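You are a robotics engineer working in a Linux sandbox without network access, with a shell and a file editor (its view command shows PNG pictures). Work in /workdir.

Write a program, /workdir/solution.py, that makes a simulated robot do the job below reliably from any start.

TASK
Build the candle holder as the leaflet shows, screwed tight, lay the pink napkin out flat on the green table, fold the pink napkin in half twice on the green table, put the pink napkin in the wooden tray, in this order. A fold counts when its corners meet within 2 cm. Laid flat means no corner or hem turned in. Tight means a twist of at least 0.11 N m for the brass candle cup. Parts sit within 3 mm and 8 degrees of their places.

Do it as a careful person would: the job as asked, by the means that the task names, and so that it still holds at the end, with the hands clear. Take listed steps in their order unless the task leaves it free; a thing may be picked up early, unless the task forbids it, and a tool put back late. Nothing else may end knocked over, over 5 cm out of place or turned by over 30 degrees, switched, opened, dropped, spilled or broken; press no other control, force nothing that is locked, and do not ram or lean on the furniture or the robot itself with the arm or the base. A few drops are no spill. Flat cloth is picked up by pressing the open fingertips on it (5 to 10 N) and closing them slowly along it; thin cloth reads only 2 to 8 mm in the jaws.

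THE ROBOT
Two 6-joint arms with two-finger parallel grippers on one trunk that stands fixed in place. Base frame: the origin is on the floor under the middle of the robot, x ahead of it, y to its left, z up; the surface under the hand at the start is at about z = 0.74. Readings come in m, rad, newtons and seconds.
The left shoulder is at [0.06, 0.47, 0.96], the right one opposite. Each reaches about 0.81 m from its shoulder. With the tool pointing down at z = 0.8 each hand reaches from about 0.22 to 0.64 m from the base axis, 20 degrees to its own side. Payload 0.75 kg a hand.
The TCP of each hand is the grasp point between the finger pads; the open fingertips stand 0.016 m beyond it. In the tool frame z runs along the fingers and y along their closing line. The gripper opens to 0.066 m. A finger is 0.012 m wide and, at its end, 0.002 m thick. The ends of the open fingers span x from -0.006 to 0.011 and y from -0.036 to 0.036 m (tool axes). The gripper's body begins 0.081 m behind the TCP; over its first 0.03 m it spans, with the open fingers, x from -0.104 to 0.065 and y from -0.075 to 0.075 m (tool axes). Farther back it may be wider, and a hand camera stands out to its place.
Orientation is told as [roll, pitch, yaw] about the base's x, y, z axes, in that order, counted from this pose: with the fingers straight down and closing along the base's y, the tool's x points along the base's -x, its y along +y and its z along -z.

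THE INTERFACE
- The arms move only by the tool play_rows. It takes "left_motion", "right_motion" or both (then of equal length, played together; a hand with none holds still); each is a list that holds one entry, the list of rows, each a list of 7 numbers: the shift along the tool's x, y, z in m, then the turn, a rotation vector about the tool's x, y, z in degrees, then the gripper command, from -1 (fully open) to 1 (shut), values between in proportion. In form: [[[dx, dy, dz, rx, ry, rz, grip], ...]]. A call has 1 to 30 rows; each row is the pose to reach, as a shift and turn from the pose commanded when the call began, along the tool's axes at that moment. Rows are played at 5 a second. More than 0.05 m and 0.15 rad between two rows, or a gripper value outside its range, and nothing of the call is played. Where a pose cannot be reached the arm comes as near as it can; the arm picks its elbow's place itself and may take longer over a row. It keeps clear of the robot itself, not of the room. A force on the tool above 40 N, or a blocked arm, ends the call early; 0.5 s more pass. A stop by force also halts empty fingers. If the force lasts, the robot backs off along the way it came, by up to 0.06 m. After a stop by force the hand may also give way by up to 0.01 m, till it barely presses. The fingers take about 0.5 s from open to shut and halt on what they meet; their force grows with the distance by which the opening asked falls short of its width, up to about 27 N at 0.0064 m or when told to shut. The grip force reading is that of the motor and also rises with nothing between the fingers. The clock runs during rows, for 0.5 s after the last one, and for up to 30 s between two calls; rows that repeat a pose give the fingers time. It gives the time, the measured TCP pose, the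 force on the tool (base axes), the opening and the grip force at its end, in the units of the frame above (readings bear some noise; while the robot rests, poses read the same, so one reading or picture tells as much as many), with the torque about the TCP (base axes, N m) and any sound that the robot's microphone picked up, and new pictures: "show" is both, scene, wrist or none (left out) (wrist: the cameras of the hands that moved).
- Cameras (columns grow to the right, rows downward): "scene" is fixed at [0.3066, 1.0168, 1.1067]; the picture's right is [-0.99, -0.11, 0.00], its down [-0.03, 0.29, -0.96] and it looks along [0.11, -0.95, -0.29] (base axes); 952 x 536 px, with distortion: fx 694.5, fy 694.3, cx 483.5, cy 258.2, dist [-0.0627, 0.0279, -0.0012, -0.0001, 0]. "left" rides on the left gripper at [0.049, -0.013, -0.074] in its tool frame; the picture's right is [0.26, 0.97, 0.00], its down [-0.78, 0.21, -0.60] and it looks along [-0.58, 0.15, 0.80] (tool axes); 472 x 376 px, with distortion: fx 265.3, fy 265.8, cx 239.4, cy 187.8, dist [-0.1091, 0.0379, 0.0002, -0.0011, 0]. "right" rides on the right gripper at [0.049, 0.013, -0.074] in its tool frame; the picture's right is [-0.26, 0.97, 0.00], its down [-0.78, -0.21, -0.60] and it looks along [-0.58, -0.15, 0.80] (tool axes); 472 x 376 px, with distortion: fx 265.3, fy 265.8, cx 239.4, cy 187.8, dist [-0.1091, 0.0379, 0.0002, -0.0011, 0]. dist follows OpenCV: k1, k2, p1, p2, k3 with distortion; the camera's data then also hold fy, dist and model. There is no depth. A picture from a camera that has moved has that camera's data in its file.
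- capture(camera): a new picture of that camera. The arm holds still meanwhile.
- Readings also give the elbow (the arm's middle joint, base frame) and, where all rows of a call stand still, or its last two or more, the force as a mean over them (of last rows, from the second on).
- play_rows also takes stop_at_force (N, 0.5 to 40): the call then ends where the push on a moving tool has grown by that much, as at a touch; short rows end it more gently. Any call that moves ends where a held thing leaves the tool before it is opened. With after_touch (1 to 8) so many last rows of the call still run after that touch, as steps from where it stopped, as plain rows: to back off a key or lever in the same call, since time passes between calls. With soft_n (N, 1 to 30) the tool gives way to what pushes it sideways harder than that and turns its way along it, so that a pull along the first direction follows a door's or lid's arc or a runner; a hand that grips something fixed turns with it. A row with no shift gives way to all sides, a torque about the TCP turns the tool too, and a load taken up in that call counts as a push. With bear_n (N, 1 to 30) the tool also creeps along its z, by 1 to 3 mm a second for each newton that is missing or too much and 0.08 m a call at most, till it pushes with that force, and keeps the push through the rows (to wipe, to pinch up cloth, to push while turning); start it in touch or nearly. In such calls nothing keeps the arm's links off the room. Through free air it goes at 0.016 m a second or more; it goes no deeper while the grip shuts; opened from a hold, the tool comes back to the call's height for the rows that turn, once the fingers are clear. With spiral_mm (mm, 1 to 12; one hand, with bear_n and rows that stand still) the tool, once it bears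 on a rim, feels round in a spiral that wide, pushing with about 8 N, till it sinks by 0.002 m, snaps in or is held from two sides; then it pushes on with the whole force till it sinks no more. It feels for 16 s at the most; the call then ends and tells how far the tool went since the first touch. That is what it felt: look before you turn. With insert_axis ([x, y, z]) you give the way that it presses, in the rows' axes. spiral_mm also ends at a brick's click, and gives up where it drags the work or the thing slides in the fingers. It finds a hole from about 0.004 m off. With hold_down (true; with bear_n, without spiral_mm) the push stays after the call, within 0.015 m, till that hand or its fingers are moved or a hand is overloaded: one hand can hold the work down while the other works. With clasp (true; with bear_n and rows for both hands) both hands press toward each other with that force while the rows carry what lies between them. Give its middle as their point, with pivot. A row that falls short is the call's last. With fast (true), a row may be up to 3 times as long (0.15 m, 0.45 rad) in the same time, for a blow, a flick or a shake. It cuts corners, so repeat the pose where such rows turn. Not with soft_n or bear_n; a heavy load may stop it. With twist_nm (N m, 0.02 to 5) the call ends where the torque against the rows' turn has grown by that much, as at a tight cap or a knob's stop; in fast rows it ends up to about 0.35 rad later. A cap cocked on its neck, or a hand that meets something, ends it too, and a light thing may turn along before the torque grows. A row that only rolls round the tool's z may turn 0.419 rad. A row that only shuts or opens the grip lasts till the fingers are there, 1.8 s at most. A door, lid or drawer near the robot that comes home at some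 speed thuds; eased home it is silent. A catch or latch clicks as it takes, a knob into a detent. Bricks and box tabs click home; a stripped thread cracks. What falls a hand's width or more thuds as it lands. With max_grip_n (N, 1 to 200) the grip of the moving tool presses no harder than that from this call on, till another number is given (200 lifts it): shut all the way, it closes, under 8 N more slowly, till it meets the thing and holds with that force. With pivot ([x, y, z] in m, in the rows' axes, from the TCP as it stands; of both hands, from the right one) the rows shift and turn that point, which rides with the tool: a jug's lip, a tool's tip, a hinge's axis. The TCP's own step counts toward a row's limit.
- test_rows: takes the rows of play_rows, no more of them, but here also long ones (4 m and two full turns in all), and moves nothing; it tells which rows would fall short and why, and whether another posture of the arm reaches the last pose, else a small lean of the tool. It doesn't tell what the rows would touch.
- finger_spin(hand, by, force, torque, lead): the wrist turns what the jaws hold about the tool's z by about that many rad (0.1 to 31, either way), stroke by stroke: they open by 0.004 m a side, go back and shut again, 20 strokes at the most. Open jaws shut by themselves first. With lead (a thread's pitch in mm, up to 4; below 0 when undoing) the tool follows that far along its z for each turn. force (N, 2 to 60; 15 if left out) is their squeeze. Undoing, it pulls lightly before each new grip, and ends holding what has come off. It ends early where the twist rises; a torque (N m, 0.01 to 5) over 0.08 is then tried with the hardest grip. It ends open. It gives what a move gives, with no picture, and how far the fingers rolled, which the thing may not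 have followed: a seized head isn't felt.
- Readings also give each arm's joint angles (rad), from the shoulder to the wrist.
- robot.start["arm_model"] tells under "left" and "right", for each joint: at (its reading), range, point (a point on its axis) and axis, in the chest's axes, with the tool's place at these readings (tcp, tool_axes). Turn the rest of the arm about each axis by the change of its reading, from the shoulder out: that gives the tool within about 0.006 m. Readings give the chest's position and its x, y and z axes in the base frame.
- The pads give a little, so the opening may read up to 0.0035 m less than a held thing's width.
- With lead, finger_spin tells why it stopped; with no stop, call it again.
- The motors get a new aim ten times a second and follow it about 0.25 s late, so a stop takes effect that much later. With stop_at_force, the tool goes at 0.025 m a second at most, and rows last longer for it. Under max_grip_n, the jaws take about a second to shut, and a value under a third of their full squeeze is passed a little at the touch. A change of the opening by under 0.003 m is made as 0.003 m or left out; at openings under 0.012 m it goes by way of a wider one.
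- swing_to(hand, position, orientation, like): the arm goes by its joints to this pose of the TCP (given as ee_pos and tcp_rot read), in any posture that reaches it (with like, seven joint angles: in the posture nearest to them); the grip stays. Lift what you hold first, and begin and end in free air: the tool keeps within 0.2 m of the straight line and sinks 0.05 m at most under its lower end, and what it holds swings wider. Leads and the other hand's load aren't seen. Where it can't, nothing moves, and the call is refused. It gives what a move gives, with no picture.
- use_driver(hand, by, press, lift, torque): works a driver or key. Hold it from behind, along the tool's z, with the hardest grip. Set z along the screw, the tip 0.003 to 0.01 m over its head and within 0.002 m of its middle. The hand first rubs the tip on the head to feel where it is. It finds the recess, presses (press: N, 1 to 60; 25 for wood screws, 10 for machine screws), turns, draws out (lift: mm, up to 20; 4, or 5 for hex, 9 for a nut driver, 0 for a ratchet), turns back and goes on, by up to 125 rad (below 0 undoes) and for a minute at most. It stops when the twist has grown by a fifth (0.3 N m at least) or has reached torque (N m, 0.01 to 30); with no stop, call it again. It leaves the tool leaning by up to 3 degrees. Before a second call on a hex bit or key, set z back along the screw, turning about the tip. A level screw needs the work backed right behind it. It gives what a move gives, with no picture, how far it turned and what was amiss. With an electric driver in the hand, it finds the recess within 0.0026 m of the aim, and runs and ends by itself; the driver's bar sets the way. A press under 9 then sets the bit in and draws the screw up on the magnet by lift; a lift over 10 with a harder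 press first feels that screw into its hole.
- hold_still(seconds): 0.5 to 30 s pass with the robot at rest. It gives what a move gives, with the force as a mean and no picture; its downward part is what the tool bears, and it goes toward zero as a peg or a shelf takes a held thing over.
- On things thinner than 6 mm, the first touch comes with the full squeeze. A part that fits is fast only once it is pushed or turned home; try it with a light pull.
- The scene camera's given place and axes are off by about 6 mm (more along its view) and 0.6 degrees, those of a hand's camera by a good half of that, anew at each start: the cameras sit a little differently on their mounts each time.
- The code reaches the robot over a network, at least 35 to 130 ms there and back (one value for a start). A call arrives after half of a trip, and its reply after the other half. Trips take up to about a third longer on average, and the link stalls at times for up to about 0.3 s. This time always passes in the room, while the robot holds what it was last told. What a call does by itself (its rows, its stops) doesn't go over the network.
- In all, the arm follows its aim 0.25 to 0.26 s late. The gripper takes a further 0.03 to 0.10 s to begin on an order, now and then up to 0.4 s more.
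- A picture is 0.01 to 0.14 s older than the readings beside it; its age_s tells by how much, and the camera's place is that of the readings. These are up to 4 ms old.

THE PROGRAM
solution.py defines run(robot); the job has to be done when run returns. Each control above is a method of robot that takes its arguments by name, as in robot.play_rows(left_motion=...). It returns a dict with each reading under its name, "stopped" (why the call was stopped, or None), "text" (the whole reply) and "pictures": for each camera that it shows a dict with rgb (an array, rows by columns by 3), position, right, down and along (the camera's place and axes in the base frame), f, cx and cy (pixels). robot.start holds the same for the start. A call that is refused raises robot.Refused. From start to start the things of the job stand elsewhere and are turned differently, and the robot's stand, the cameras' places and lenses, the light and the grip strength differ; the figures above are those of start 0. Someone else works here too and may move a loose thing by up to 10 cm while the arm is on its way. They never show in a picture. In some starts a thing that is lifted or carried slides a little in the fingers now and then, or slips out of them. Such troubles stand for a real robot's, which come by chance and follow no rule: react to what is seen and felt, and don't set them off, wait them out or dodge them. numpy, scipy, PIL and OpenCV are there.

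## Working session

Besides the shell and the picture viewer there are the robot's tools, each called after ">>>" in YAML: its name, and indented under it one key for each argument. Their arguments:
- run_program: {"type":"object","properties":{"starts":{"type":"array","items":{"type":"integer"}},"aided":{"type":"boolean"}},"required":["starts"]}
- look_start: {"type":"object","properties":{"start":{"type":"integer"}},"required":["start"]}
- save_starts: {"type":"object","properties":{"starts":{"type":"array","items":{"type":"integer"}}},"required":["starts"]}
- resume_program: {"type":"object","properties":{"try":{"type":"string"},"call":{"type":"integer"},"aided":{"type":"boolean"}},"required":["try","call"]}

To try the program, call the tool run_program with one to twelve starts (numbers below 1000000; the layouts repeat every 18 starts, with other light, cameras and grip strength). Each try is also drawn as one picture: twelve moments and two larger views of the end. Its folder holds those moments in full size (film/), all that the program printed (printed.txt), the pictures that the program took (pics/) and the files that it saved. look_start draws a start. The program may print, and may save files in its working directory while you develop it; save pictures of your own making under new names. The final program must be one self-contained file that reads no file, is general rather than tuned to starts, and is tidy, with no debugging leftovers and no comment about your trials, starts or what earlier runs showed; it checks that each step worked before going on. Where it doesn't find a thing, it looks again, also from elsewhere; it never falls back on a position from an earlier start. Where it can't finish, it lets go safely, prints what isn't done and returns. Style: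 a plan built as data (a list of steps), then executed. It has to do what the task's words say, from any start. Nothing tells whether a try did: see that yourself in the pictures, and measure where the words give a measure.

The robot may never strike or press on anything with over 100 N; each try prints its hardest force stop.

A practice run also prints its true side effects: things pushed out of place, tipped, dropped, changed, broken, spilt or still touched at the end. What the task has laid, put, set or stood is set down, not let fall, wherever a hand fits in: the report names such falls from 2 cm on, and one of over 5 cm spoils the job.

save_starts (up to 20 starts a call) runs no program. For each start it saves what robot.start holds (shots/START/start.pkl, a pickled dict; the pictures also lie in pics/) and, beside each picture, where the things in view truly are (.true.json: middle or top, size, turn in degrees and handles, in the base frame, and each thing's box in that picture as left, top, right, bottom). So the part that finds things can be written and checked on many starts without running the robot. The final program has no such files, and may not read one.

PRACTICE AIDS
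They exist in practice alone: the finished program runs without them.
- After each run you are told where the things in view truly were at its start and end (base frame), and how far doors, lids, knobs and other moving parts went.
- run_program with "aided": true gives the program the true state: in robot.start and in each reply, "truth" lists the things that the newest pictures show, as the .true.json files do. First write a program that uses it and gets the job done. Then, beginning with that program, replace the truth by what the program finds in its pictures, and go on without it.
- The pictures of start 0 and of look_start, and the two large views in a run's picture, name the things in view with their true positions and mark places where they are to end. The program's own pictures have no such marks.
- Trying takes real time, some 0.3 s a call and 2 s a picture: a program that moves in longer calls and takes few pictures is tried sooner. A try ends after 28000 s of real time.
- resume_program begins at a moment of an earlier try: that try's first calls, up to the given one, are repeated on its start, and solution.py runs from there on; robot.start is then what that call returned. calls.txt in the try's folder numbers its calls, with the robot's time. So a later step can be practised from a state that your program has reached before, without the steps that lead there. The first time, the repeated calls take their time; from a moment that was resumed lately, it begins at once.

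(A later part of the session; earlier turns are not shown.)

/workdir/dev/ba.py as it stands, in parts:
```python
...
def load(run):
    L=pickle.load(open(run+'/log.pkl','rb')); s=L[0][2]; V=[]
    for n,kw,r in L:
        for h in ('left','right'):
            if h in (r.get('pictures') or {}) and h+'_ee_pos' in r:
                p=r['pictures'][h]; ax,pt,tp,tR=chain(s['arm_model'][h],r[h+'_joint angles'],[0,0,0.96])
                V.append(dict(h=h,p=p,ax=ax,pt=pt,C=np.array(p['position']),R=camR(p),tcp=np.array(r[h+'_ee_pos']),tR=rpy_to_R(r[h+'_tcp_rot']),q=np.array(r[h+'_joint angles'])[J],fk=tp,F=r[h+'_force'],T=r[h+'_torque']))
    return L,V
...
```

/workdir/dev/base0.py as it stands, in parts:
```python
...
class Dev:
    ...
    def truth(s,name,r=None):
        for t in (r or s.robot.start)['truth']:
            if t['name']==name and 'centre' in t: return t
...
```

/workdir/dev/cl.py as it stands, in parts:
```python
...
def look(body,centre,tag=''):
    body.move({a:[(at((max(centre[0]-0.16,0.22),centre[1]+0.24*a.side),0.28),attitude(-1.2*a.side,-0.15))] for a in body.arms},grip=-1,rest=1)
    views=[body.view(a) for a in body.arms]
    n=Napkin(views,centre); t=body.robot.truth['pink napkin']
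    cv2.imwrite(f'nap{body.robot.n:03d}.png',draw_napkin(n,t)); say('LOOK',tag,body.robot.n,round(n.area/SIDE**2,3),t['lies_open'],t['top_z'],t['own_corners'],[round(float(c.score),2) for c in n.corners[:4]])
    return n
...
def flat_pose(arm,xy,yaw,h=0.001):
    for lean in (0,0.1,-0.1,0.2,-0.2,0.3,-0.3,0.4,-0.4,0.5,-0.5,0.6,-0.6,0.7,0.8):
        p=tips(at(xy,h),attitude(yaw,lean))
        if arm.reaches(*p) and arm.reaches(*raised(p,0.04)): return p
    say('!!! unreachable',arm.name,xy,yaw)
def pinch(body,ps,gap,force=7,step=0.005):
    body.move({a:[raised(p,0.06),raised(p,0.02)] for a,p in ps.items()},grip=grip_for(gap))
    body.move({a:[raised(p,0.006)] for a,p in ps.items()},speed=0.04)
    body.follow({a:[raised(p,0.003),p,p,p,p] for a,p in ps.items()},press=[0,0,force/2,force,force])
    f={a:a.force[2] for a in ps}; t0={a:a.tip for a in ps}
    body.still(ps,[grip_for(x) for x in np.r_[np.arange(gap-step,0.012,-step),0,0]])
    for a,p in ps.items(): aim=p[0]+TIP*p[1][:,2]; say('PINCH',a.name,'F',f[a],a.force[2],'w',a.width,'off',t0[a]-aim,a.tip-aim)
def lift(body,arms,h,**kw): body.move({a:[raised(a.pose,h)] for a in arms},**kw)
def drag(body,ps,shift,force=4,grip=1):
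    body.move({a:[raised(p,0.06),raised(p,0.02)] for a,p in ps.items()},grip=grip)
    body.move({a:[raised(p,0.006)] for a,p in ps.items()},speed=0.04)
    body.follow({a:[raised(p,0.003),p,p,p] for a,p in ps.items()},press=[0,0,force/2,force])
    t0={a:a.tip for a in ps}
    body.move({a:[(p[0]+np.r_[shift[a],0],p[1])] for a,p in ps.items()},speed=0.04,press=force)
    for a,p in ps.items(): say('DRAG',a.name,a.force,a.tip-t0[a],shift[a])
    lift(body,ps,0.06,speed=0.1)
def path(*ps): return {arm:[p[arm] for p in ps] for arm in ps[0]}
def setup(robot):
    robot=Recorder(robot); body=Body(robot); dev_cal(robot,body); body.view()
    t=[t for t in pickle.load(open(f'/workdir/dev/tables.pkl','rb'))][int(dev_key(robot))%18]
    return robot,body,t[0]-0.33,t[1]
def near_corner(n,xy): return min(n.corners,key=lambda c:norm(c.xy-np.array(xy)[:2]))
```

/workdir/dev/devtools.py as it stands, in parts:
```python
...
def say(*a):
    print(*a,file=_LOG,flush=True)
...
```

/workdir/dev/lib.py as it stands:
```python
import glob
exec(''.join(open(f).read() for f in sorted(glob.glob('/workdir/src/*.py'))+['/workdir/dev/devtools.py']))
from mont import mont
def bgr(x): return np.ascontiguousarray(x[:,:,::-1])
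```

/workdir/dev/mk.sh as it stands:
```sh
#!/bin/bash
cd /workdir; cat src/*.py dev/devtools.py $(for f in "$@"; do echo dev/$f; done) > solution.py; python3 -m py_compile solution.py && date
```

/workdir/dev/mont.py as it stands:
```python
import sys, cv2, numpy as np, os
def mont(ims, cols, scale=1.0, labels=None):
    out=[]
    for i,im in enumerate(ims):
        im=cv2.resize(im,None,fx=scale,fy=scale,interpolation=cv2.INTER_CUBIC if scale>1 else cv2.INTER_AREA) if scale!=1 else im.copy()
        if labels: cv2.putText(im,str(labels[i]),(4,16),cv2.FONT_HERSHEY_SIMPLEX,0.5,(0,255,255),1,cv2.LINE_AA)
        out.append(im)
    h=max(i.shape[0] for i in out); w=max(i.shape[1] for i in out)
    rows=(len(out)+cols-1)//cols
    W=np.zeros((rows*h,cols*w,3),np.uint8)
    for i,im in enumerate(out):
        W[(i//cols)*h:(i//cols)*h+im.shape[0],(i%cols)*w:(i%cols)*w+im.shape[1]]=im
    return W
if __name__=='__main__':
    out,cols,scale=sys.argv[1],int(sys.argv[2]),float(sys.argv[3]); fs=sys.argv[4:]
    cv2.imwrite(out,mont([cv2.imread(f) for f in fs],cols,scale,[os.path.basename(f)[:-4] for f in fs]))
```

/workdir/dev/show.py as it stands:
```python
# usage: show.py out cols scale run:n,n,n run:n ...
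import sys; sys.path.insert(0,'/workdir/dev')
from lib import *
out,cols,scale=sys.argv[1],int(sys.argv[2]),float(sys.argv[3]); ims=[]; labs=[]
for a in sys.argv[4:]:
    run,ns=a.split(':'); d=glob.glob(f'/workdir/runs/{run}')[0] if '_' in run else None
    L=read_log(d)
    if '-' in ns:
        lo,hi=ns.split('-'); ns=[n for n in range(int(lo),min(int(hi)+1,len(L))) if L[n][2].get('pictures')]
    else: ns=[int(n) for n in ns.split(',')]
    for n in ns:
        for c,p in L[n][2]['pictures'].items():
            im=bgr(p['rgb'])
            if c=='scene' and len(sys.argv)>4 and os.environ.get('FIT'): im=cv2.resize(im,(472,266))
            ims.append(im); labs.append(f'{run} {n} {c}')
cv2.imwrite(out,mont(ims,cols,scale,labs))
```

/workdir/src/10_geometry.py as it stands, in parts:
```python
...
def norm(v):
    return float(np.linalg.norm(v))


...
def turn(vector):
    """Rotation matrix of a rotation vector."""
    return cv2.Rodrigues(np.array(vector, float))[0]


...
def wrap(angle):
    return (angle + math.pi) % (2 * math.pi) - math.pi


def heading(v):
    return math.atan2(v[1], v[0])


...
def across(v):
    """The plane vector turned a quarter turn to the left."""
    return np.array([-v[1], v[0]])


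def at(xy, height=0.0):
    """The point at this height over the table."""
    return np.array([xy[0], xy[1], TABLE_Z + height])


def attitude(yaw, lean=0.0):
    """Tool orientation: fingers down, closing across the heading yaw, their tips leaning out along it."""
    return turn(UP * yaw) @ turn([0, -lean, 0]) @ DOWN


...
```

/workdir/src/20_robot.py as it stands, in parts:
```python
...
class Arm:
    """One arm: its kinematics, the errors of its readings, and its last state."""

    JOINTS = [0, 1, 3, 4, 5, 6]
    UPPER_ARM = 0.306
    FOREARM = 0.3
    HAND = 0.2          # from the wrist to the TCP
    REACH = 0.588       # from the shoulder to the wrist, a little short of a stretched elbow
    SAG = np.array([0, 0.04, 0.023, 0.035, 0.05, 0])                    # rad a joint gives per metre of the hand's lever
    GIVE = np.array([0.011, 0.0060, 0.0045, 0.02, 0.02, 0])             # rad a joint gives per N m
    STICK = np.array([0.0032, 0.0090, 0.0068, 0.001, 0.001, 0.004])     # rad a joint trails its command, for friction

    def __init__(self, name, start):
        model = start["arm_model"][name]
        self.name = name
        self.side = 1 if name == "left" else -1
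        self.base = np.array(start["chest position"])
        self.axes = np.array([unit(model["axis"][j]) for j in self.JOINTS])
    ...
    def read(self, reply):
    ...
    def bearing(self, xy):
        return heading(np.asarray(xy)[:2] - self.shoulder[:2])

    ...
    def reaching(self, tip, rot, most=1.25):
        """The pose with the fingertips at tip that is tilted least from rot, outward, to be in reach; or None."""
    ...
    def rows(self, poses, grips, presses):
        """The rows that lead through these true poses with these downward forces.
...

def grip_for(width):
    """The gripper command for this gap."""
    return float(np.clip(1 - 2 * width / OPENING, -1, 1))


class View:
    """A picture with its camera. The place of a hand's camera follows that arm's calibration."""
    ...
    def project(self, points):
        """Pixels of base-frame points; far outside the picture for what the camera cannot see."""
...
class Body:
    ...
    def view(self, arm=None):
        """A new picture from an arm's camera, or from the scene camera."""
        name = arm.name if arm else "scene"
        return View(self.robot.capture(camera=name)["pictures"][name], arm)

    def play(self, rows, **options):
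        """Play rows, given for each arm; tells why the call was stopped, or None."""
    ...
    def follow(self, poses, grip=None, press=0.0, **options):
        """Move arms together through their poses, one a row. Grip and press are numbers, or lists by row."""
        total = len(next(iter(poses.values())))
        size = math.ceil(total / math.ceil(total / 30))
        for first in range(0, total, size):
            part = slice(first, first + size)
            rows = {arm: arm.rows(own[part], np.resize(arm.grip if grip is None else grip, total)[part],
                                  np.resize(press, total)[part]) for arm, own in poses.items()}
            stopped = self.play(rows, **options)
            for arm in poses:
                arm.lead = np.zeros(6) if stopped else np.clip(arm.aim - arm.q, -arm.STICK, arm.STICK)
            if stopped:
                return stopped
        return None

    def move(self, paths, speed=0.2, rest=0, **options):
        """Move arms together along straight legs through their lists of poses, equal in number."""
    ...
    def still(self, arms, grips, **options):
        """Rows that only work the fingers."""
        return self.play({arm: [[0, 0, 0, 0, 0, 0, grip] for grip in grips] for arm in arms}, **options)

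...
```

```bash
cd /workdir && cat > dev/x1.py <<'E'
def run(robot):
    robot,body,front,y0=setup(robot); L,R=body.arms
    def both(x,h,sep,lean=0.0): return {a:a.reaching(at((x,y0+a.side*(sep/2-0.003)),h),attitude(-a.side*math.pi/2,lean)) for a in body.arms}
    sep=0.285
    body.move(path(both(front+0.03,0.31,sep)),speed=0.12,rest=3,grip=1); body.view()
    body.move(path(*[both(front+0.03+0.29*s,0.29-0.26*s,sep) for s in (0.1,0.25,0.5,0.75,1)]),speed=0.12); body.view()
    body.still(body.arms,[0,-0.5,-0.5]); lift(body,body.arms,0.08)
    centre=np.array([front+0.18,y0]); n=look(body,centre,'pass1'); t=robot.truth['pink napkin']['own_corners']
    t=sorted(sorted(t)[:2],key=lambda c:-c[1]); a,b=[near_corner(n,c) for c in t]; gap=0.045; ps={}
    for arm,c,hem,other in ((L,a,a.first,a.second),(R,b,b.second,b.first)):
        inward=across(hem)*np.sign(across(hem)@other)
        ps[arm]=flat_pose(arm,c.xy+inward*(0.008+gap/2)+hem*0.014,heading(hem))
    pinch(body,ps,gap); body.view(L); body.view(R)
    sep=norm(L.tip-R.tip)
    lift(body,body.arms,0.05,speed=0.1,grip=1); say('W',L.width,R.width)
    body.move(path(both(front+0.15,0.30,sep),both(front+0.26,0.31,sep),both(front+0.38,0.31,sep)),speed=0.15,rest=3); body.view(); body.view(L); body.view(R)
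    body.move(path(*[both(front+0.38-0.30*s,0.29-0.27*s,sep) for s in (0.1,0.25,0.5,0.75,1)]),speed=0.12); body.view(L); body.view(R)
    body.still(body.arms,[0,-0.5,-0.5]); body.view(L); body.view(R); lift(body,body.arms,0.08)
    n=look(body,centre,'pass2'); t=robot.truth['pink napkin']['own_corners']
    t=sorted(sorted(t)[:2],key=lambda c:-c[1]); a,b=[near_corner(n,c) for c in t]; ps={}
    for arm,c,hem,other in ((L,a,a.first,a.second),(R,b,b.second,b.first)):
        ps[arm]=flat_pose(arm,c.xy+other*0.010+hem*0.02,-arm.side*math.pi/2)
    drag(body,ps,{L:(-0.04,0.004),R:(-0.04,-0.004)})
    n=look(body,centre,'polish')
E
dev/mk.sh cl.py x1.py; python3 dev/fake.py 007_start11 34,35 2>&1 | grep -E '!!!|PLAN|no |Error|Trace|line |PINCH|DRAG' | head -12 | cut -c1-200
```

```text
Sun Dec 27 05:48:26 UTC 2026
!!! REFUSED 0.05119184759914971 0.019220588315548827
!!! REFUSED 0.050782825611596846 0.018104792920214788
PINCH left F -0.1 -0.1 w 0.002 off [-0.0036  0.0057 -0.001 ] [-0.0036  0.0057 -0.001 ]
PINCH right F -0.8 -0.8 w 0.002 off [-0.0038 -0.005  -0.001 ] [-0.0038 -0.005  -0.001 ]
!!! REFUSED 0.05158999824286637 0.03250445912127972
!!! REFUSED 0.05140990159011266 0.031966718447340836
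DRAG left [ 0.7 -0.1 -0.1] [-0.0394  0.0033  0.    ] (-0.04, 0.004)
DRAG right [ 0.2 -0.1 -0.8] [-0.0394 -0.0034 -0.0001] (-0.04, -0.004)
```

```bash
cd /workdir && python3 - <<'E'
s=open('src/20_robot.py').read()
s=s.replace("size = math.ceil(total / math.ceil(total / 30))","size = math.ceil(total / math.ceil(total / 24))")
s=s.replace("stopped = self.play(rows, **options)\n            for arm in poses","stopped = self.play(halved(rows), **options)\n            for arm in poses")
s=s.replace('''def grip_for(width):''','''def halved(rows):
    """The arms' rows, with one more put in wherever a step would be too long."""
    table = np.array(list(rows.values()))
    steps = np.diff(table[..., :6], axis=1, prepend=0)
    long = ((np.linalg.norm(steps[..., :3], axis=2) > 0.049) | (np.linalg.norm(steps[..., 3:], axis=2) > 8.4)).any(0)
    middles = table - np.pad(steps, ((0, 0), (0, 0), (0, 1))) / 2
    return dict(zip(rows, np.insert(table, np.flatnonzero(long), middles[:, long], axis=1)))


def grip_for(width):''')
open('src/20_robot.py','w').write(s)
E
dev/mk.sh cl.py x1.py; python3 dev/fake.py 007_start11 34,35 2>&1 | grep -E '!!!|PLAN|no |Error|Trace|line |PINCH|DRAG' | head -12 | cut -c1-200
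```

```text
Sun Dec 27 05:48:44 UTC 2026
PINCH left F -0.1 -0.1 w 0.002 off [-0.0036  0.0057 -0.001 ] [-0.0036  0.0057 -0.001 ]
PINCH right F -0.8 -0.8 w 0.002 off [-0.0038 -0.005  -0.001 ] [-0.0038 -0.005  -0.001 ]
DRAG left [ 0.7 -0.1 -0.1] [-0.0395  0.0033  0.    ] (-0.04, 0.004)
DRAG right [ 0.2 -0.1 -0.8] [-0.0394 -0.0034 -0.0001] (-0.04, -0.004)
```

>>> resume_program:
  try: "007_start11"
  call: 25
  aided: true

```text
start 11: the program ran to its end; ended at 105 s after 39 calls; force stops 0; side effects: none; picture: runs/008_start11/film.png
truly, at the start (base frame, m): birch foot middle [0.439, 0.361, 0.769], turned 174.0 degrees; teal leaf collar middle [0.303, 0.368, 0.746], turned 88.0 degrees; red berry ring middle [0.379, 0.206, 0.746], turned 72.0 degrees; brass drip dish middle [0.559, 0.246, 0.745], turned 171.0 degrees; short red candle middle [0.303, 0.463, 0.777], turned 33.0 degrees; brass candle cup middle [0.573, 0.148, 0.755], turned 120.0 degrees; pink napkin middle [0.395, 0.024, 0.756], its own corners [[0.436, 0.031, 0.741], [0.473, -0.026, 0.748], [0.392, -0.087, 0.741], [0.309, 0.135, 0.741]], 31% lying open; green table top [0.555, 0.0, 0.74], turned -90.0 degrees; wooden tray top [0.422, -0.355, 0.745], turned -86.0 degrees; wooden tray middle [0.422, -0.355, 0.754], turned -86.0 degrees
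truly, at the end (base frame, m): birch foot middle [0.439, 0.361, 0.769], turned 174.0 degrees; teal leaf collar middle [0.303, 0.368, 0.746], turned 88.0 degrees; red berry ring middle [0.379, 0.206, 0.746], turned 72.0 degrees; brass drip dish middle [0.559, 0.246, 0.745], turned 171.0 degrees; short red candle middle [0.303, 0.463, 0.777], turned 33.0 degrees; brass candle cup middle [0.573, 0.148, 0.755], turned 120.0 degrees; pink napkin middle [0.4, -0.024, 0.742], its own corners [[0.267, 0.142, 0.741], [0.274, -0.145, 0.741], [0.554, -0.193, 0.741], [0.56, 0.131, 0.741]], 91% lying open; green table top [0.555, 0.0, 0.74], turned -90.0 degrees; wooden tray top [0.422, -0.355, 0.745], turned -86.0 degrees; wooden tray middle [0.422, -0.355, 0.754], turned -86.0 degrees
```

```bash
cd /workdir; grep -E '^(PINCH|W |LOOK|DRAG|!!)' runs/008_start11/dev.txt; python3 dev/mont.py v/b.png 3 0.8 runs/008_start11/nap*.png; FIT=1 python3 dev/show.py v/c.png 3 1.017 008_start11:2-40; python3 -c "
import cv2,numpy as np
a=cv2.imread('v/b.png');b=cv2.imread('v/c.png');w=min(a.shape[1],b.shape[1]);cv2.imwrite('v/a.png',np.vstack([a[:,:w],b[:382*4,:w]]))"
```

```text
LOOK pass1 10 0.69 0.61 0.784 [[0.316, 0.107, 0.741], [0.437, -0.176, 0.741], [0.524, -0.163, 0.742], [0.527, 0.153, 0.742]] [0.91, 0.38, 0.06, 0.06]
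PINCH left F 15.3 15.53 w 0.0019 off [ 0.0005 -0.0002 -0.0019] [ 0.0012  0.0004 -0.0016]
PINCH right F 19.4 17.85 w 0.0019 off [ 0.0004 -0.0002  0.0012] [0.0029 0.001  0.0008]
W 0.0019 0.0019
LOOK pass2 31 0.886 0.88 0.766 [[0.295, 0.141, 0.741], [0.305, -0.143, 0.74], [0.561, -0.209, 0.741], [0.585, 0.113, 0.741]] [0.84, 0.59, 0.1, 0.02]
DRAG left [ 7.2 -6.2  2.6] [-0.0251  0.0023  0.0002] (-0.04, 0.004)
DRAG right [6.3 4.2 4.8] [-0.0272 -0.0007  0.0002] (-0.04, -0.004)
LOOK polish 39 0.922 0.91 0.762 [[0.267, 0.142, 0.741], [0.274, -0.145, 0.741], [0.554, -0.193, 0.741], [0.56, 0.131, 0.741]] [0.82, 0.61, 0.27, 0.12]
```

View /workdir/v/a.png

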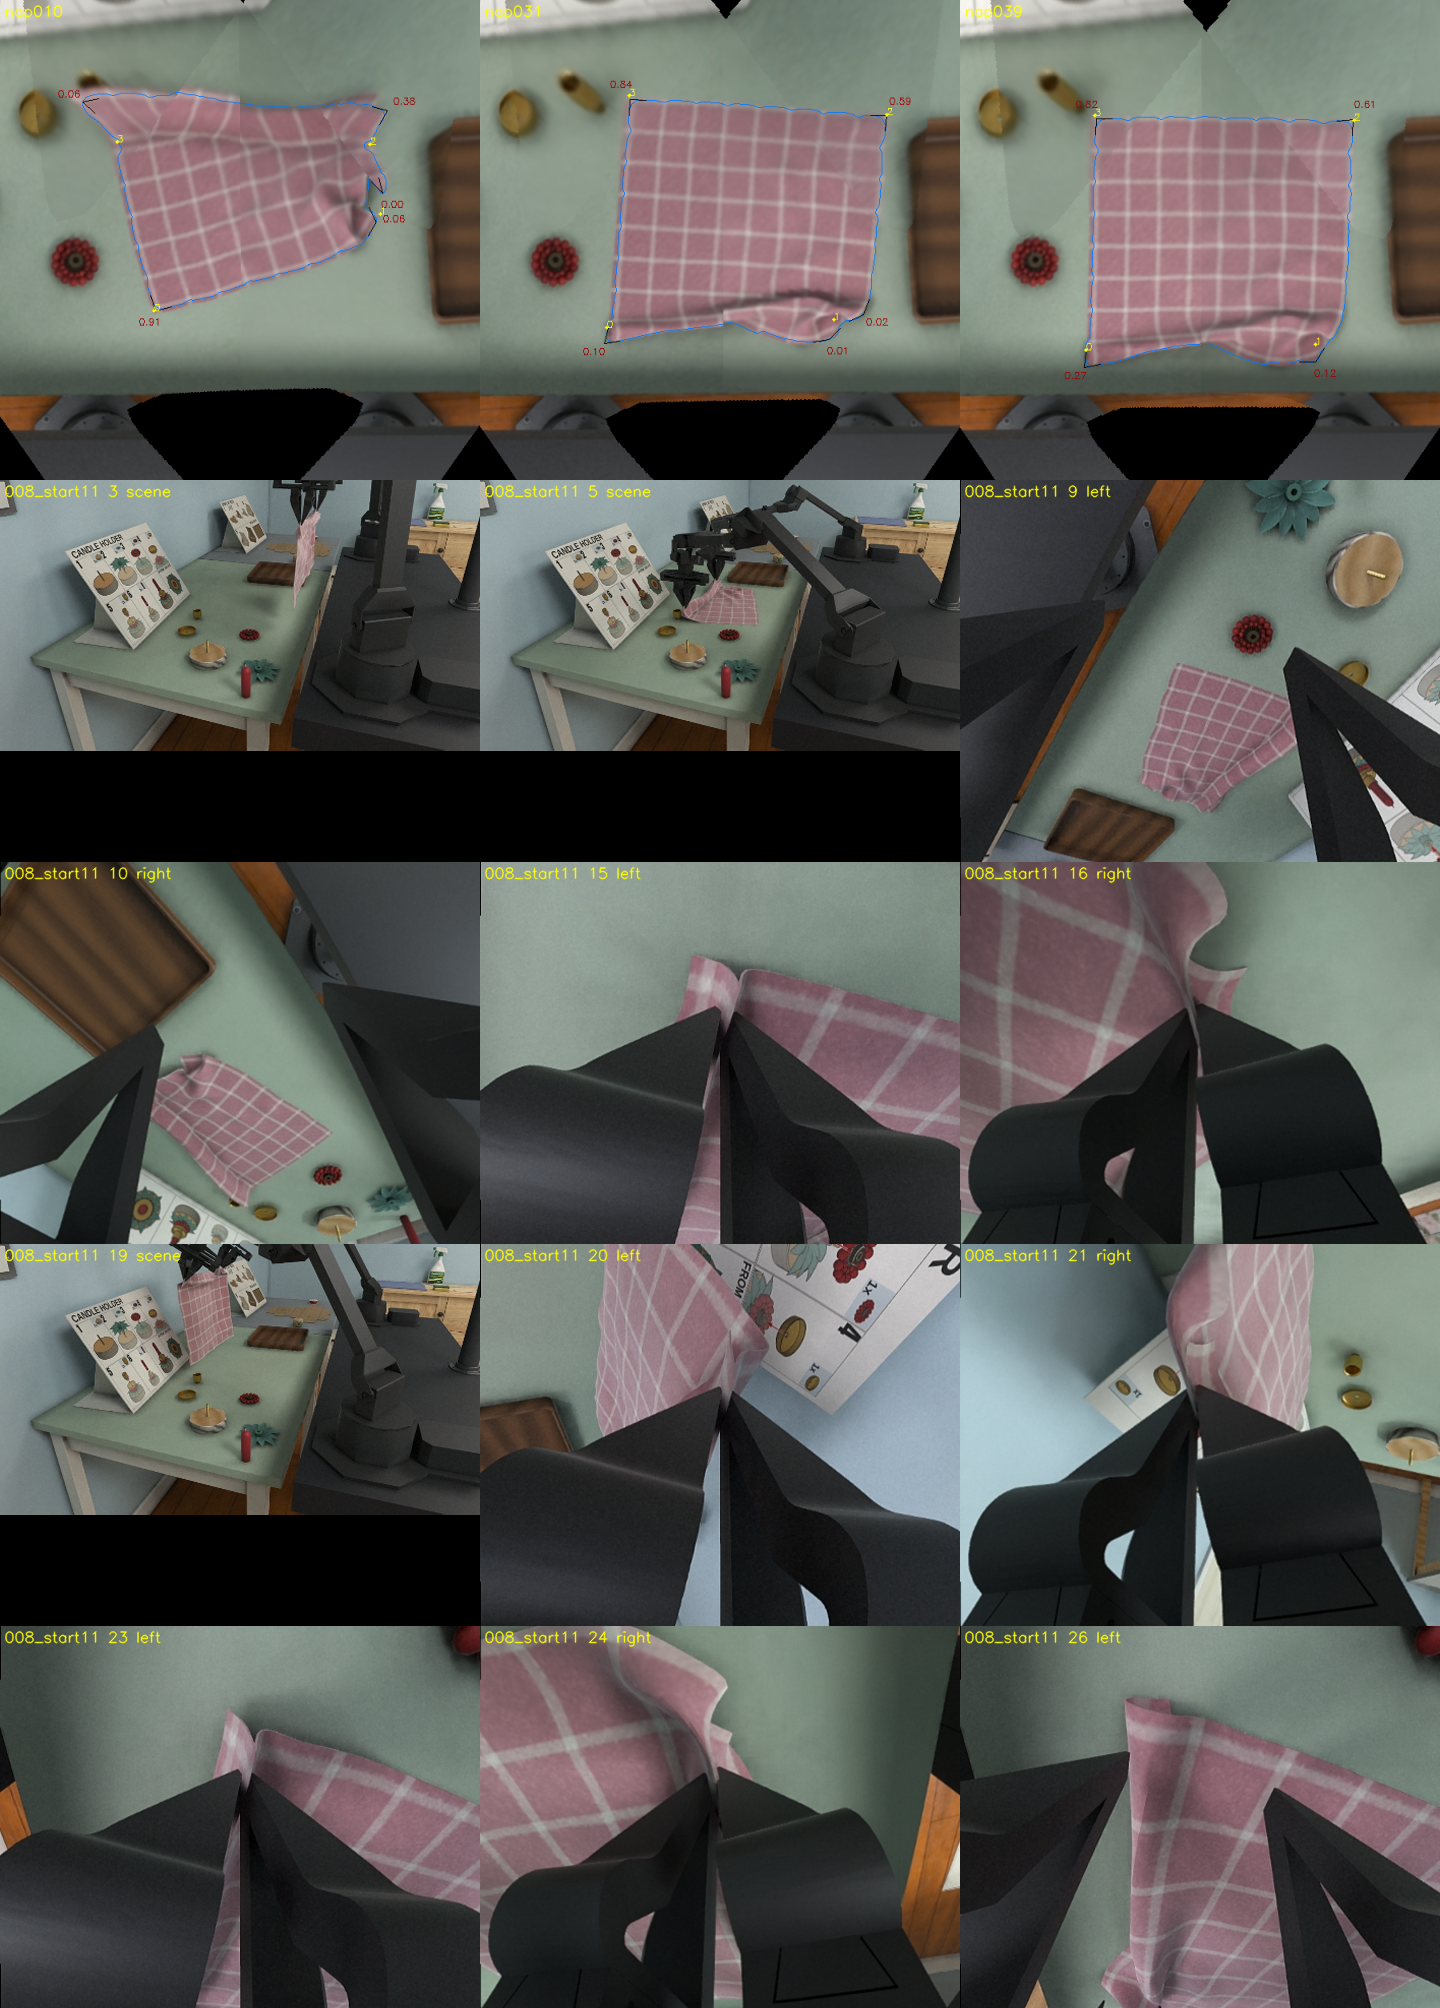

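```bash
cd /workdir && python3 - <<'E'
import json,pickle,numpy as np,glob
R={'birch foot':.047,'teal leaf collar':.056,'red berry ring':.03,'brass drip dish':.027,'short red candle':.011,'brass candle cup':.014}
for s in range(18):
    T={}
    for f in glob.glob(f'shots/{s}/pics/*.true.json'):
        j=json.load(open(f)); j=j if isinstance(j,list) else j.get('things',j)
        for t in j:
            if 'centre' in t or t['name'] not in T: T[t['name']]=t
    tb=T['green table']; tb=tb.get('top',tb.get('centre')); front=tb[0]-0.33
    near=sorted((round(T[n]['centre'][1]-r-tb[1],3),round(T[n]['centre'][0]-front,2),n.split()[-1]) for n,r in R.items() if n in T)
    tr=T['wooden tray']; c=tr['centre']; a=np.radians(tr.get('yaw_deg',tr.get('turn',tr.get('yaw',0)))); w=0.1175*(abs(np.cos(a))+abs(np.sin(a)))
    print(s,round(front,3),tb[1],'tray edge',round(c[1]+w-tb[1],3),round(c[0]-front,2),near[:3])
print(tr, T['pink napkin'])
E
ls dev/cal
```

```text
0 0.225 -0.05 tray edge -0.225 0.18 [(0.113, 0.11, 'foot'), (0.171, 0.3, 'candle'), (0.242, 0.35, 'ring')]
1 0.275 0.0 tray edge -0.207 0.2 [(0.096, 0.27, 'foot'), (0.234, 0.14, 'candle'), (0.248, 0.22, 'ring')]
2 0.225 0.05 tray edge -0.248 0.16 [(0.077, 0.27, 'ring'), (0.131, 0.11, 'dish'), (0.27, 0.1, 'collar')]
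3 0.275 -0.05 tray edge -0.206 0.15 [(0.107, 0.29, 'ring'), (0.125, 0.17, 'dish'), (0.222, 0.18, 'collar')]
4 0.225 0.05 tray edge -0.179 0.29 [(0.141, 0.31, 'cup'), (0.143, 0.22, 'foot'), (0.164, 0.08, 'dish')]
1.pkl
10.pkl
11.pkl
12.pkl
13.pkl
2.pkl
3.pkl
4.pkl
6.pkl
8.pklTraceback (most recent call last):
  File "<stdin>", line 11, in <module>
KeyError: 'centre'
```

```bash
cd /workdir && cat > dev/layouts.py <<'E'
import json,pickle,numpy as np,glob
R={'birch foot':.047,'teal leaf collar':.056,'red berry ring':.03,'brass drip dish':.027,'short red candle':.011,'brass candle cup':.014}
def layout(s):
    T={}
    for f in glob.glob(f'/workdir/shots/{s}/pics/*.true.json'):
        j=json.load(open(f)); j=j if isinstance(j,list) else j.get('things',j)
        for t in j:
            if 'centre' in t or t['name'] not in T: T[t['name']]=t
    return T
if __name__=='__main__':
  for s in range(5,18):
    T=layout(s); tb=T['green table']; tb=tb.get('top',tb.get('centre')); front=tb[0]-0.33
    near=sorted((round(T[n]['centre'][1]-r-tb[1],3),round(T[n]['centre'][0]-front,2),n.split()[-1]) for n,r in R.items() if n in T)
    tr=T['wooden tray']; c=tr.get('centre',tr.get('top')); a=np.radians(tr.get('yaw_deg',tr.get('turn',tr.get('yaw',0)))); w=0.1175*(abs(np.cos(a))+abs(np.sin(a)))
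    print(s,round(front,3),tb[1],'tray edge',round(c[1]+w-tb[1],3),round(c[0]-front,2),near[:3])
  print(tr, T['pink napkin'])
E
python3 dev/layouts.py
```

```text
5 0.275 0.05 tray edge -0.241 0.29 [(0.092, 0.25, 'dish'), (0.102, 0.07, 'candle'), (0.185, 0.35, 'foot')]
6 0.175 -0.05 tray edge -0.22 0.26 [(0.076, 0.29, 'ring'), (0.128, 0.16, 'dish'), (0.21, 0.31, 'candle')]
7 0.275 0.05 tray edge -0.212 0.17 [(0.092, 0.3, 'ring'), (0.115, 0.06, 'dish'), (0.13, 0.18, 'foot')]
8 0.225 -0.1 tray edge -0.216 0.22 [(0.108, 0.23, 'foot'), (0.162, 0.1, 'candle'), (0.269, 0.12, 'cup')]
9 0.275 -0.05 tray edge -0.23 0.29 [(0.094, 0.12, 'dish'), (0.12, 0.28, 'candle'), (0.27, 0.32, 'cup')]
10 0.325 -0.05 tray edge -0.196 0.24 [(0.123, 0.11, 'ring'), (0.173, 0.2, 'dish'), (0.318, 0.25, 'foot')]
11 0.225 0.0 tray edge -0.23 0.2 [(0.134, 0.35, 'cup'), (0.176, 0.15, 'ring'), (0.219, 0.33, 'dish')]
12 0.225 0.1 tray edge -0.188 0.24 [(0.034, 0.33, 'ring'), (0.257, 0.17, 'foot'), (0.262, 0.37, 'collar')]
13 0.225 0.1 tray edge -0.187 0.3 [(0.099, 0.35, 'candle'), (0.171, 0.14, 'dish'), (0.198, 0.24, 'ring')]
14 0.275 0.05 tray edge -0.194 0.24 [(0.094, 0.17, 'candle'), (0.097, 0.06, 'cup'), (0.153, 0.12, 'dish')]
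15 0.275 0.05 tray edge -0.223 0.24 [(0.138, 0.16, 'dish'), (0.163, 0.27, 'foot'), (0.164, 0.38, 'cup')]
16 0.275 -0.05 tray edge -0.189 0.14 [(0.148, 0.38, 'dish'), (0.173, 0.21, 'foot'), (0.215, 0.06, 'collar')]
17 0.175 0.0 tray edge -0.23 0.22 [(0.096, 0.3, 'cup'), (0.123, 0.06, 'dish'), (0.157, 0.23, 'candle')]
{'name': 'wooden tray', 'centre': [0.395, -0.352, 0.754], 'size': [0.235, 0.235, 0.028], 'yaw': -88.0, 'tilt': 0, 'foot_top_z': [0.74, 0.768]} {'name': 'pink napkin', 'centre': [0.349, 0.013, 0.755], 'corners': [[0.222, -0.033, 0.746], [0.346, -0.104, 0.75], [0.453, 0.046, 0.741], [0.281, 0.114, 0.741]], 'top_z': 0.791, 'own_corners': [[0.394, 0.051, 0.74], [0.443, -0.022, 0.741], [0.331, -0.071, 0.741], [0.281, 0.114, 0.741]], 'lies_open': 0.34}
```

```bash
cd /workdir && sed -i 's/GIVE = np.array(\[0.011, 0.0060, 0.0045, 0.02, 0.02, 0\])            /GIVE = np.array([0.007, 0.0038, 0.0029, 0.012, 0.012, 0])          /' src/20_robot.py && grep -n GIVE src/20_robot.py | head -1; cat >> dev/cl.py <<'E'
def tilt(rot,angle,axis=(0,1,0)): return turn(-np.array(axis,float)*angle)@rot
def corner_pinch(arm,c,gap,inset=0.015):
    yaw=heading(c.inward)+math.pi/2
    yaw=yaw if abs(wrap(yaw-arm.bearing(c.xy)))<math.pi/2 else yaw+math.pi
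    return flat_pose(arm,c.xy+c.inward*(inset+gap/2),yaw)
def two_corners(body,n,far=True):
    t=body.robot.truth['pink napkin']['own_corners']; t=sorted(t); t=t[2:] if far else t[:2]
    return [near_corner(n,c) for c in sorted(t,key=lambda c:-c[1])]
E
cat > dev/x2.py <<'E'
def run(robot):
    robot,body,front,y0=setup(robot); L,R=body.arms; y0-=0.04
    def both(x,h,sep,yaw=math.pi/2,lean=0.0): return {a:a.reaching(at((x,y0+a.side*sep/2),h),tilt(attitude(-a.side*yaw),lean)) for a in body.arms}
    sep=0.28
    body.move(path(both(front+0.2,0.31,sep),both(front+0.30,0.31,sep)),speed=0.15,rest=2,grip=1)
    body.move(path(*[both(front+0.30-0.27*s,0.29-0.26*s,sep) for s in (0.1,0.25,0.5,0.75,1)]),speed=0.15)
    body.still(body.arms,[0,-0.5]); lift(body,body.arms,0.08)
    centre=np.array([front+0.18,y0]); n=look(body,centre,'pass1'); gap=0.045
    a,b=two_corners(body,n); ps={L:corner_pinch(L,a,gap),R:corner_pinch(R,b,gap)}
    pinch(body,ps,gap); body.view(L); body.view(R)
    sep=norm(L.tip-R.tip); yaw=math.pi/4
    lift(body,body.arms,0.05,speed=0.1,grip=1); say('W',L.width,R.width,sep)
    body.move(path(both(front+0.22,0.25,sep,yaw),both(front+0.28,0.32,sep,yaw),both(front+0.38,0.32,sep,yaw)),speed=0.15,rest=2); body.view(); body.view(L); body.view(R)
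    body.move(path(*[both(front+0.38-0.32*s,0.29-0.27*s,sep,yaw,0.7) for s in (0.1,0.25,0.5,0.75,1)]),speed=0.12); body.view(); body.view(L); body.view(R)
    body.still(body.arms,[0,-0.5,-0.5]); body.view(); body.view(L); body.view(R); say('TIPS',L.tip,R.tip)
    body.move({a:[(a.pos+[-0.04,0,0.02],a.rot),(a.pos+[-0.05,0,0.09],a.rot)] for a in body.arms},speed=0.1)
    n=look(body,centre,'pass2')
E
dev/mk.sh cl.py x2.py; python3 dev/fake.py 007_start11 34,35 2>&1 | grep -E '!!!|PLAN|no |Error|Trace|line |PINCH|DRAG' | head -12 | cut -c1-200
```

```text
14:    GIVE = np.array([0.007, 0.0038, 0.0029, 0.012, 0.012, 0])           # rad a joint gives per N m
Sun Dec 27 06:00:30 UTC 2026
PINCH left F -0.1 -0.1 w 0.002 off [-0.0043  0.0037 -0.0014] [-0.0043  0.0037 -0.0014]
PINCH right F -0.8 -0.8 w 0.002 off [-0.0037 -0.0029 -0.001 ] [-0.0037 -0.0029 -0.001 ]
```

>>> resume_program:
  try: "007_start11"
  call: 25
  aided: true

```text
start 11: the program ran to its end; ended at 109 s after 31 calls; force stops 0; side effects: none; picture: runs/009_start11/film.png
truly, at the start (base frame, m): birch foot middle [0.439, 0.361, 0.769], turned 174.0 degrees; teal leaf collar middle [0.303, 0.368, 0.746], turned 88.0 degrees; red berry ring middle [0.379, 0.206, 0.746], turned 72.0 degrees; brass drip dish middle [0.559, 0.246, 0.745], turned 171.0 degrees; short red candle middle [0.303, 0.463, 0.777], turned 33.0 degrees; brass candle cup middle [0.573, 0.148, 0.755], turned 120.0 degrees; pink napkin middle [0.395, 0.024, 0.756], its own corners [[0.436, 0.031, 0.741], [0.473, -0.026, 0.748], [0.392, -0.087, 0.741], [0.309, 0.135, 0.741]], 31% lying open; green table top [0.555, 0.0, 0.74], turned -90.0 degrees; wooden tray top [0.422, -0.355, 0.745], turned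 -86.0 degrees; wooden tray middle [0.422, -0.355, 0.754], turned -86.0 degrees
truly, at the end (base frame, m): birch foot middle [0.439, 0.361, 0.769], turned 174.0 degrees; teal leaf collar middle [0.303, 0.368, 0.746], turned 88.0 degrees; red berry ring middle [0.379, 0.206, 0.746], turned 72.0 degrees; brass drip dish middle [0.559, 0.246, 0.745], turned 171.0 degrees; short red candle middle [0.303, 0.463, 0.777], turned 33.0 degrees; brass candle cup middle [0.573, 0.148, 0.755], turned 120.0 degrees; pink napkin middle [0.402, -0.023, 0.742], its own corners [[0.316, 0.116, 0.742], [0.334, -0.18, 0.742], [0.561, -0.177, 0.741], [0.542, 0.145, 0.742]], 81% lying open; green table top [0.555, 0.0, 0.74], turned -90.0 degrees; wooden tray top [0.422, -0.358, 0.745], turned -86.0 degrees; wooden tray middle [0.422, -0.358, 0.754], turned -86.0 degrees; twine roll middle [0.385, -0.6, 0.759], turned -90.0 degrees
```

```bash
cd /workdir && cat > dev/rep.sh <<'E'
#!/bin/bash
# rep.sh RUN picspec : text + maps + pictures
cd /workdir; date; grep -E '^(PINCH|W |LOOK|DRAG|TIPS|!!)' runs/$1/dev.txt | cut -c1-220
python3 dev/mont.py v/b.png 3 0.8 runs/$1/nap*.png; FIT=1 python3 dev/show.py v/c.png 3 1.017 $1:$2; python3 -c "
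import cv2,numpy as np
a=cv2.imread('v/b.png');b=cv2.imread('v/c.png');w=min(a.shape[1],b.shape[1]);cv2.imwrite('v/a.png',np.vstack([a[:,:w],b[:,:w]]))"
E
chmod +x dev/rep.sh; grep capture runs/009_start11/dev.txt | tr '\n' ' '; dev/rep.sh 009_start11 13-30
```

```text
  [1] capture scene   [7] capture left   [8] capture right   [13] capture left   [14] capture right   [17] capture scene   [18] capture left   [19] capture right   [21] capture scene   [22] capture left   [23] capture right   [25] capture scene   [26] capture left   [27] capture right   [30] capture left   [31] capture right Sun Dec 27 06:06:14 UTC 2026
LOOK pass1 8 0.719 0.71 0.772 [[0.483, 0.069, 0.741], [0.426, -0.236, 0.747], [0.228, -0.2, 0.741], [0.234, 0.11, 0.741]] [0.87, 0.45, 0.26, 0.19]
PINCH left F 10.2 10.82 w 0.0034 off [ 0.0011  0.0005 -0.0016] [-0.0009 -0.0031 -0.0014]
PINCH right F 16.9 16.09 w 0.0019 off [0.0007 0.003  0.0014] [0.0027 0.0018 0.0009]
W 0.0019 0.0019 0.25246571975626525
TIPS [0.3095 0.0867 0.7788] [ 0.3038 -0.1698  0.7679]
LOOK pass2 31 0.196 0.81 0.758 [[0.316, 0.116, 0.742], [0.334, -0.18, 0.742], [0.561, -0.177, 0.741], [0.542, 0.145, 0.742]] [0.11, 0.07, 0.05, 0.01]
```

View /workdir/v/a.png

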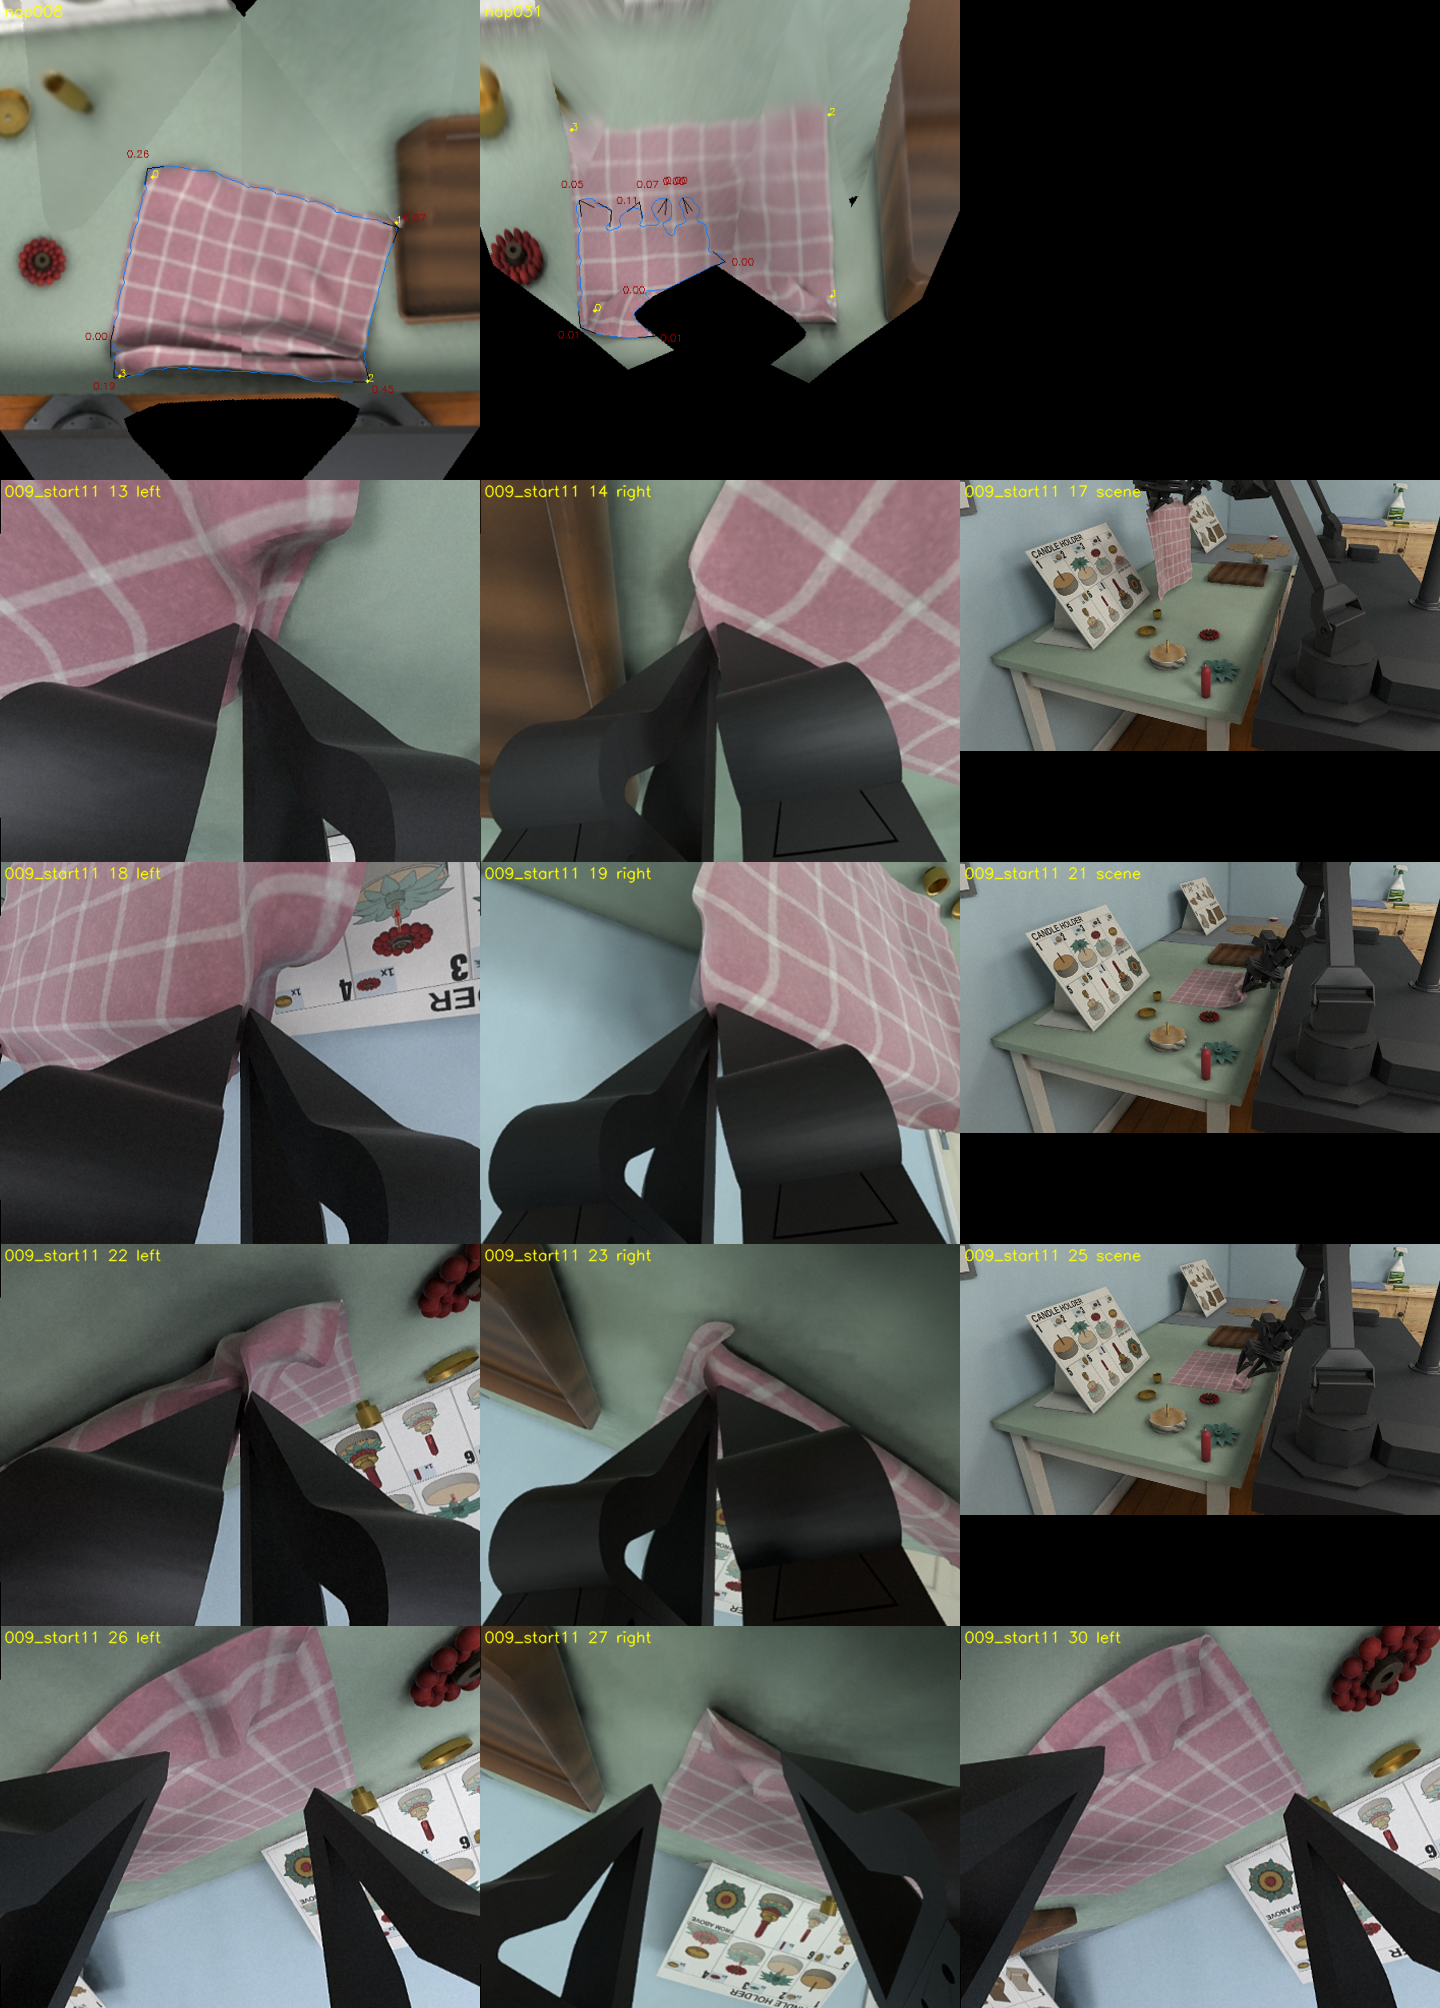

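```bash
cd /workdir && tail -9 runs/009_start11/dev.txt | cut -c1-330; python3 - <<'E'
import sys; sys.path.insert(0,'/workdir/dev')
from lib import *
import pickle
ims=[]
for s in (6,17,10):
    st=pickle.load(open(f'/workdir/shots/{s}/start.pkl','rb')); v=View(st['pictures']['scene']); im=bgr(v.rgb)
    for z,col in ((0.74,(0,255,255)),(0.70,(0,0,255))):
        for x in (0.1,0.15):
            p=v.project(np.array([[x,y,z] for y in np.linspace(-0.6,0.6,13)])); cv2.polylines(im,[p.astype(np.int32)],False,col,1)
    ims.append(im)
cv2.imwrite('/workdir/v/a.png',mont(ims[:2],2,0.9))
E
```

```text
  [25] capture scene
  [26] capture left
  [27] capture right
TIPS [0.3095 0.0867 0.7788] [ 0.3038 -0.1698  0.7679]
  [28] t=107.1 rt=269 play_rows  l:7 [0.2917, 0.0724, 0.793] F[0.0, -2.4, 3.6] Tz-0.06 w0.0498 r:7 [0.2897, -0.1723, 0.7809] F[3.1, 5.0, -7.9] Tz0.05 w0.0498  left hand out of reach, approached as far as the arm can: row 1 (row 1: the arm would meet the robot's body; short by 0.019 m and 0.017 rad) right hand out of reach, appro
  [29] t=108.5 rt=271 play_rows  l:10 [0.2889, 0.0895, 0.8093] F[1.0, -8.9, -4.6] Tz0.08 w0.0657 r:10 [0.2874, -0.1725, 0.7848] F[0.5, 4.6, -6.5] Tz-0.04 w0.0657  right hand out of reach, approached as far as the arm can: row 1 (row 1: the arm would meet the robot's body; short by 0.026 m and 0.087 rad)
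  [30] capture left
  [31] capture right
LOOK pass2 31 0.196 0.81 0.758 [[0.316, 0.116, 0.742], [0.334, -0.18, 0.742], [0.561, -0.177, 0.741], [0.542, 0.145, 0.742]] [0.11, 0.07, 0.05, 0.01]
```

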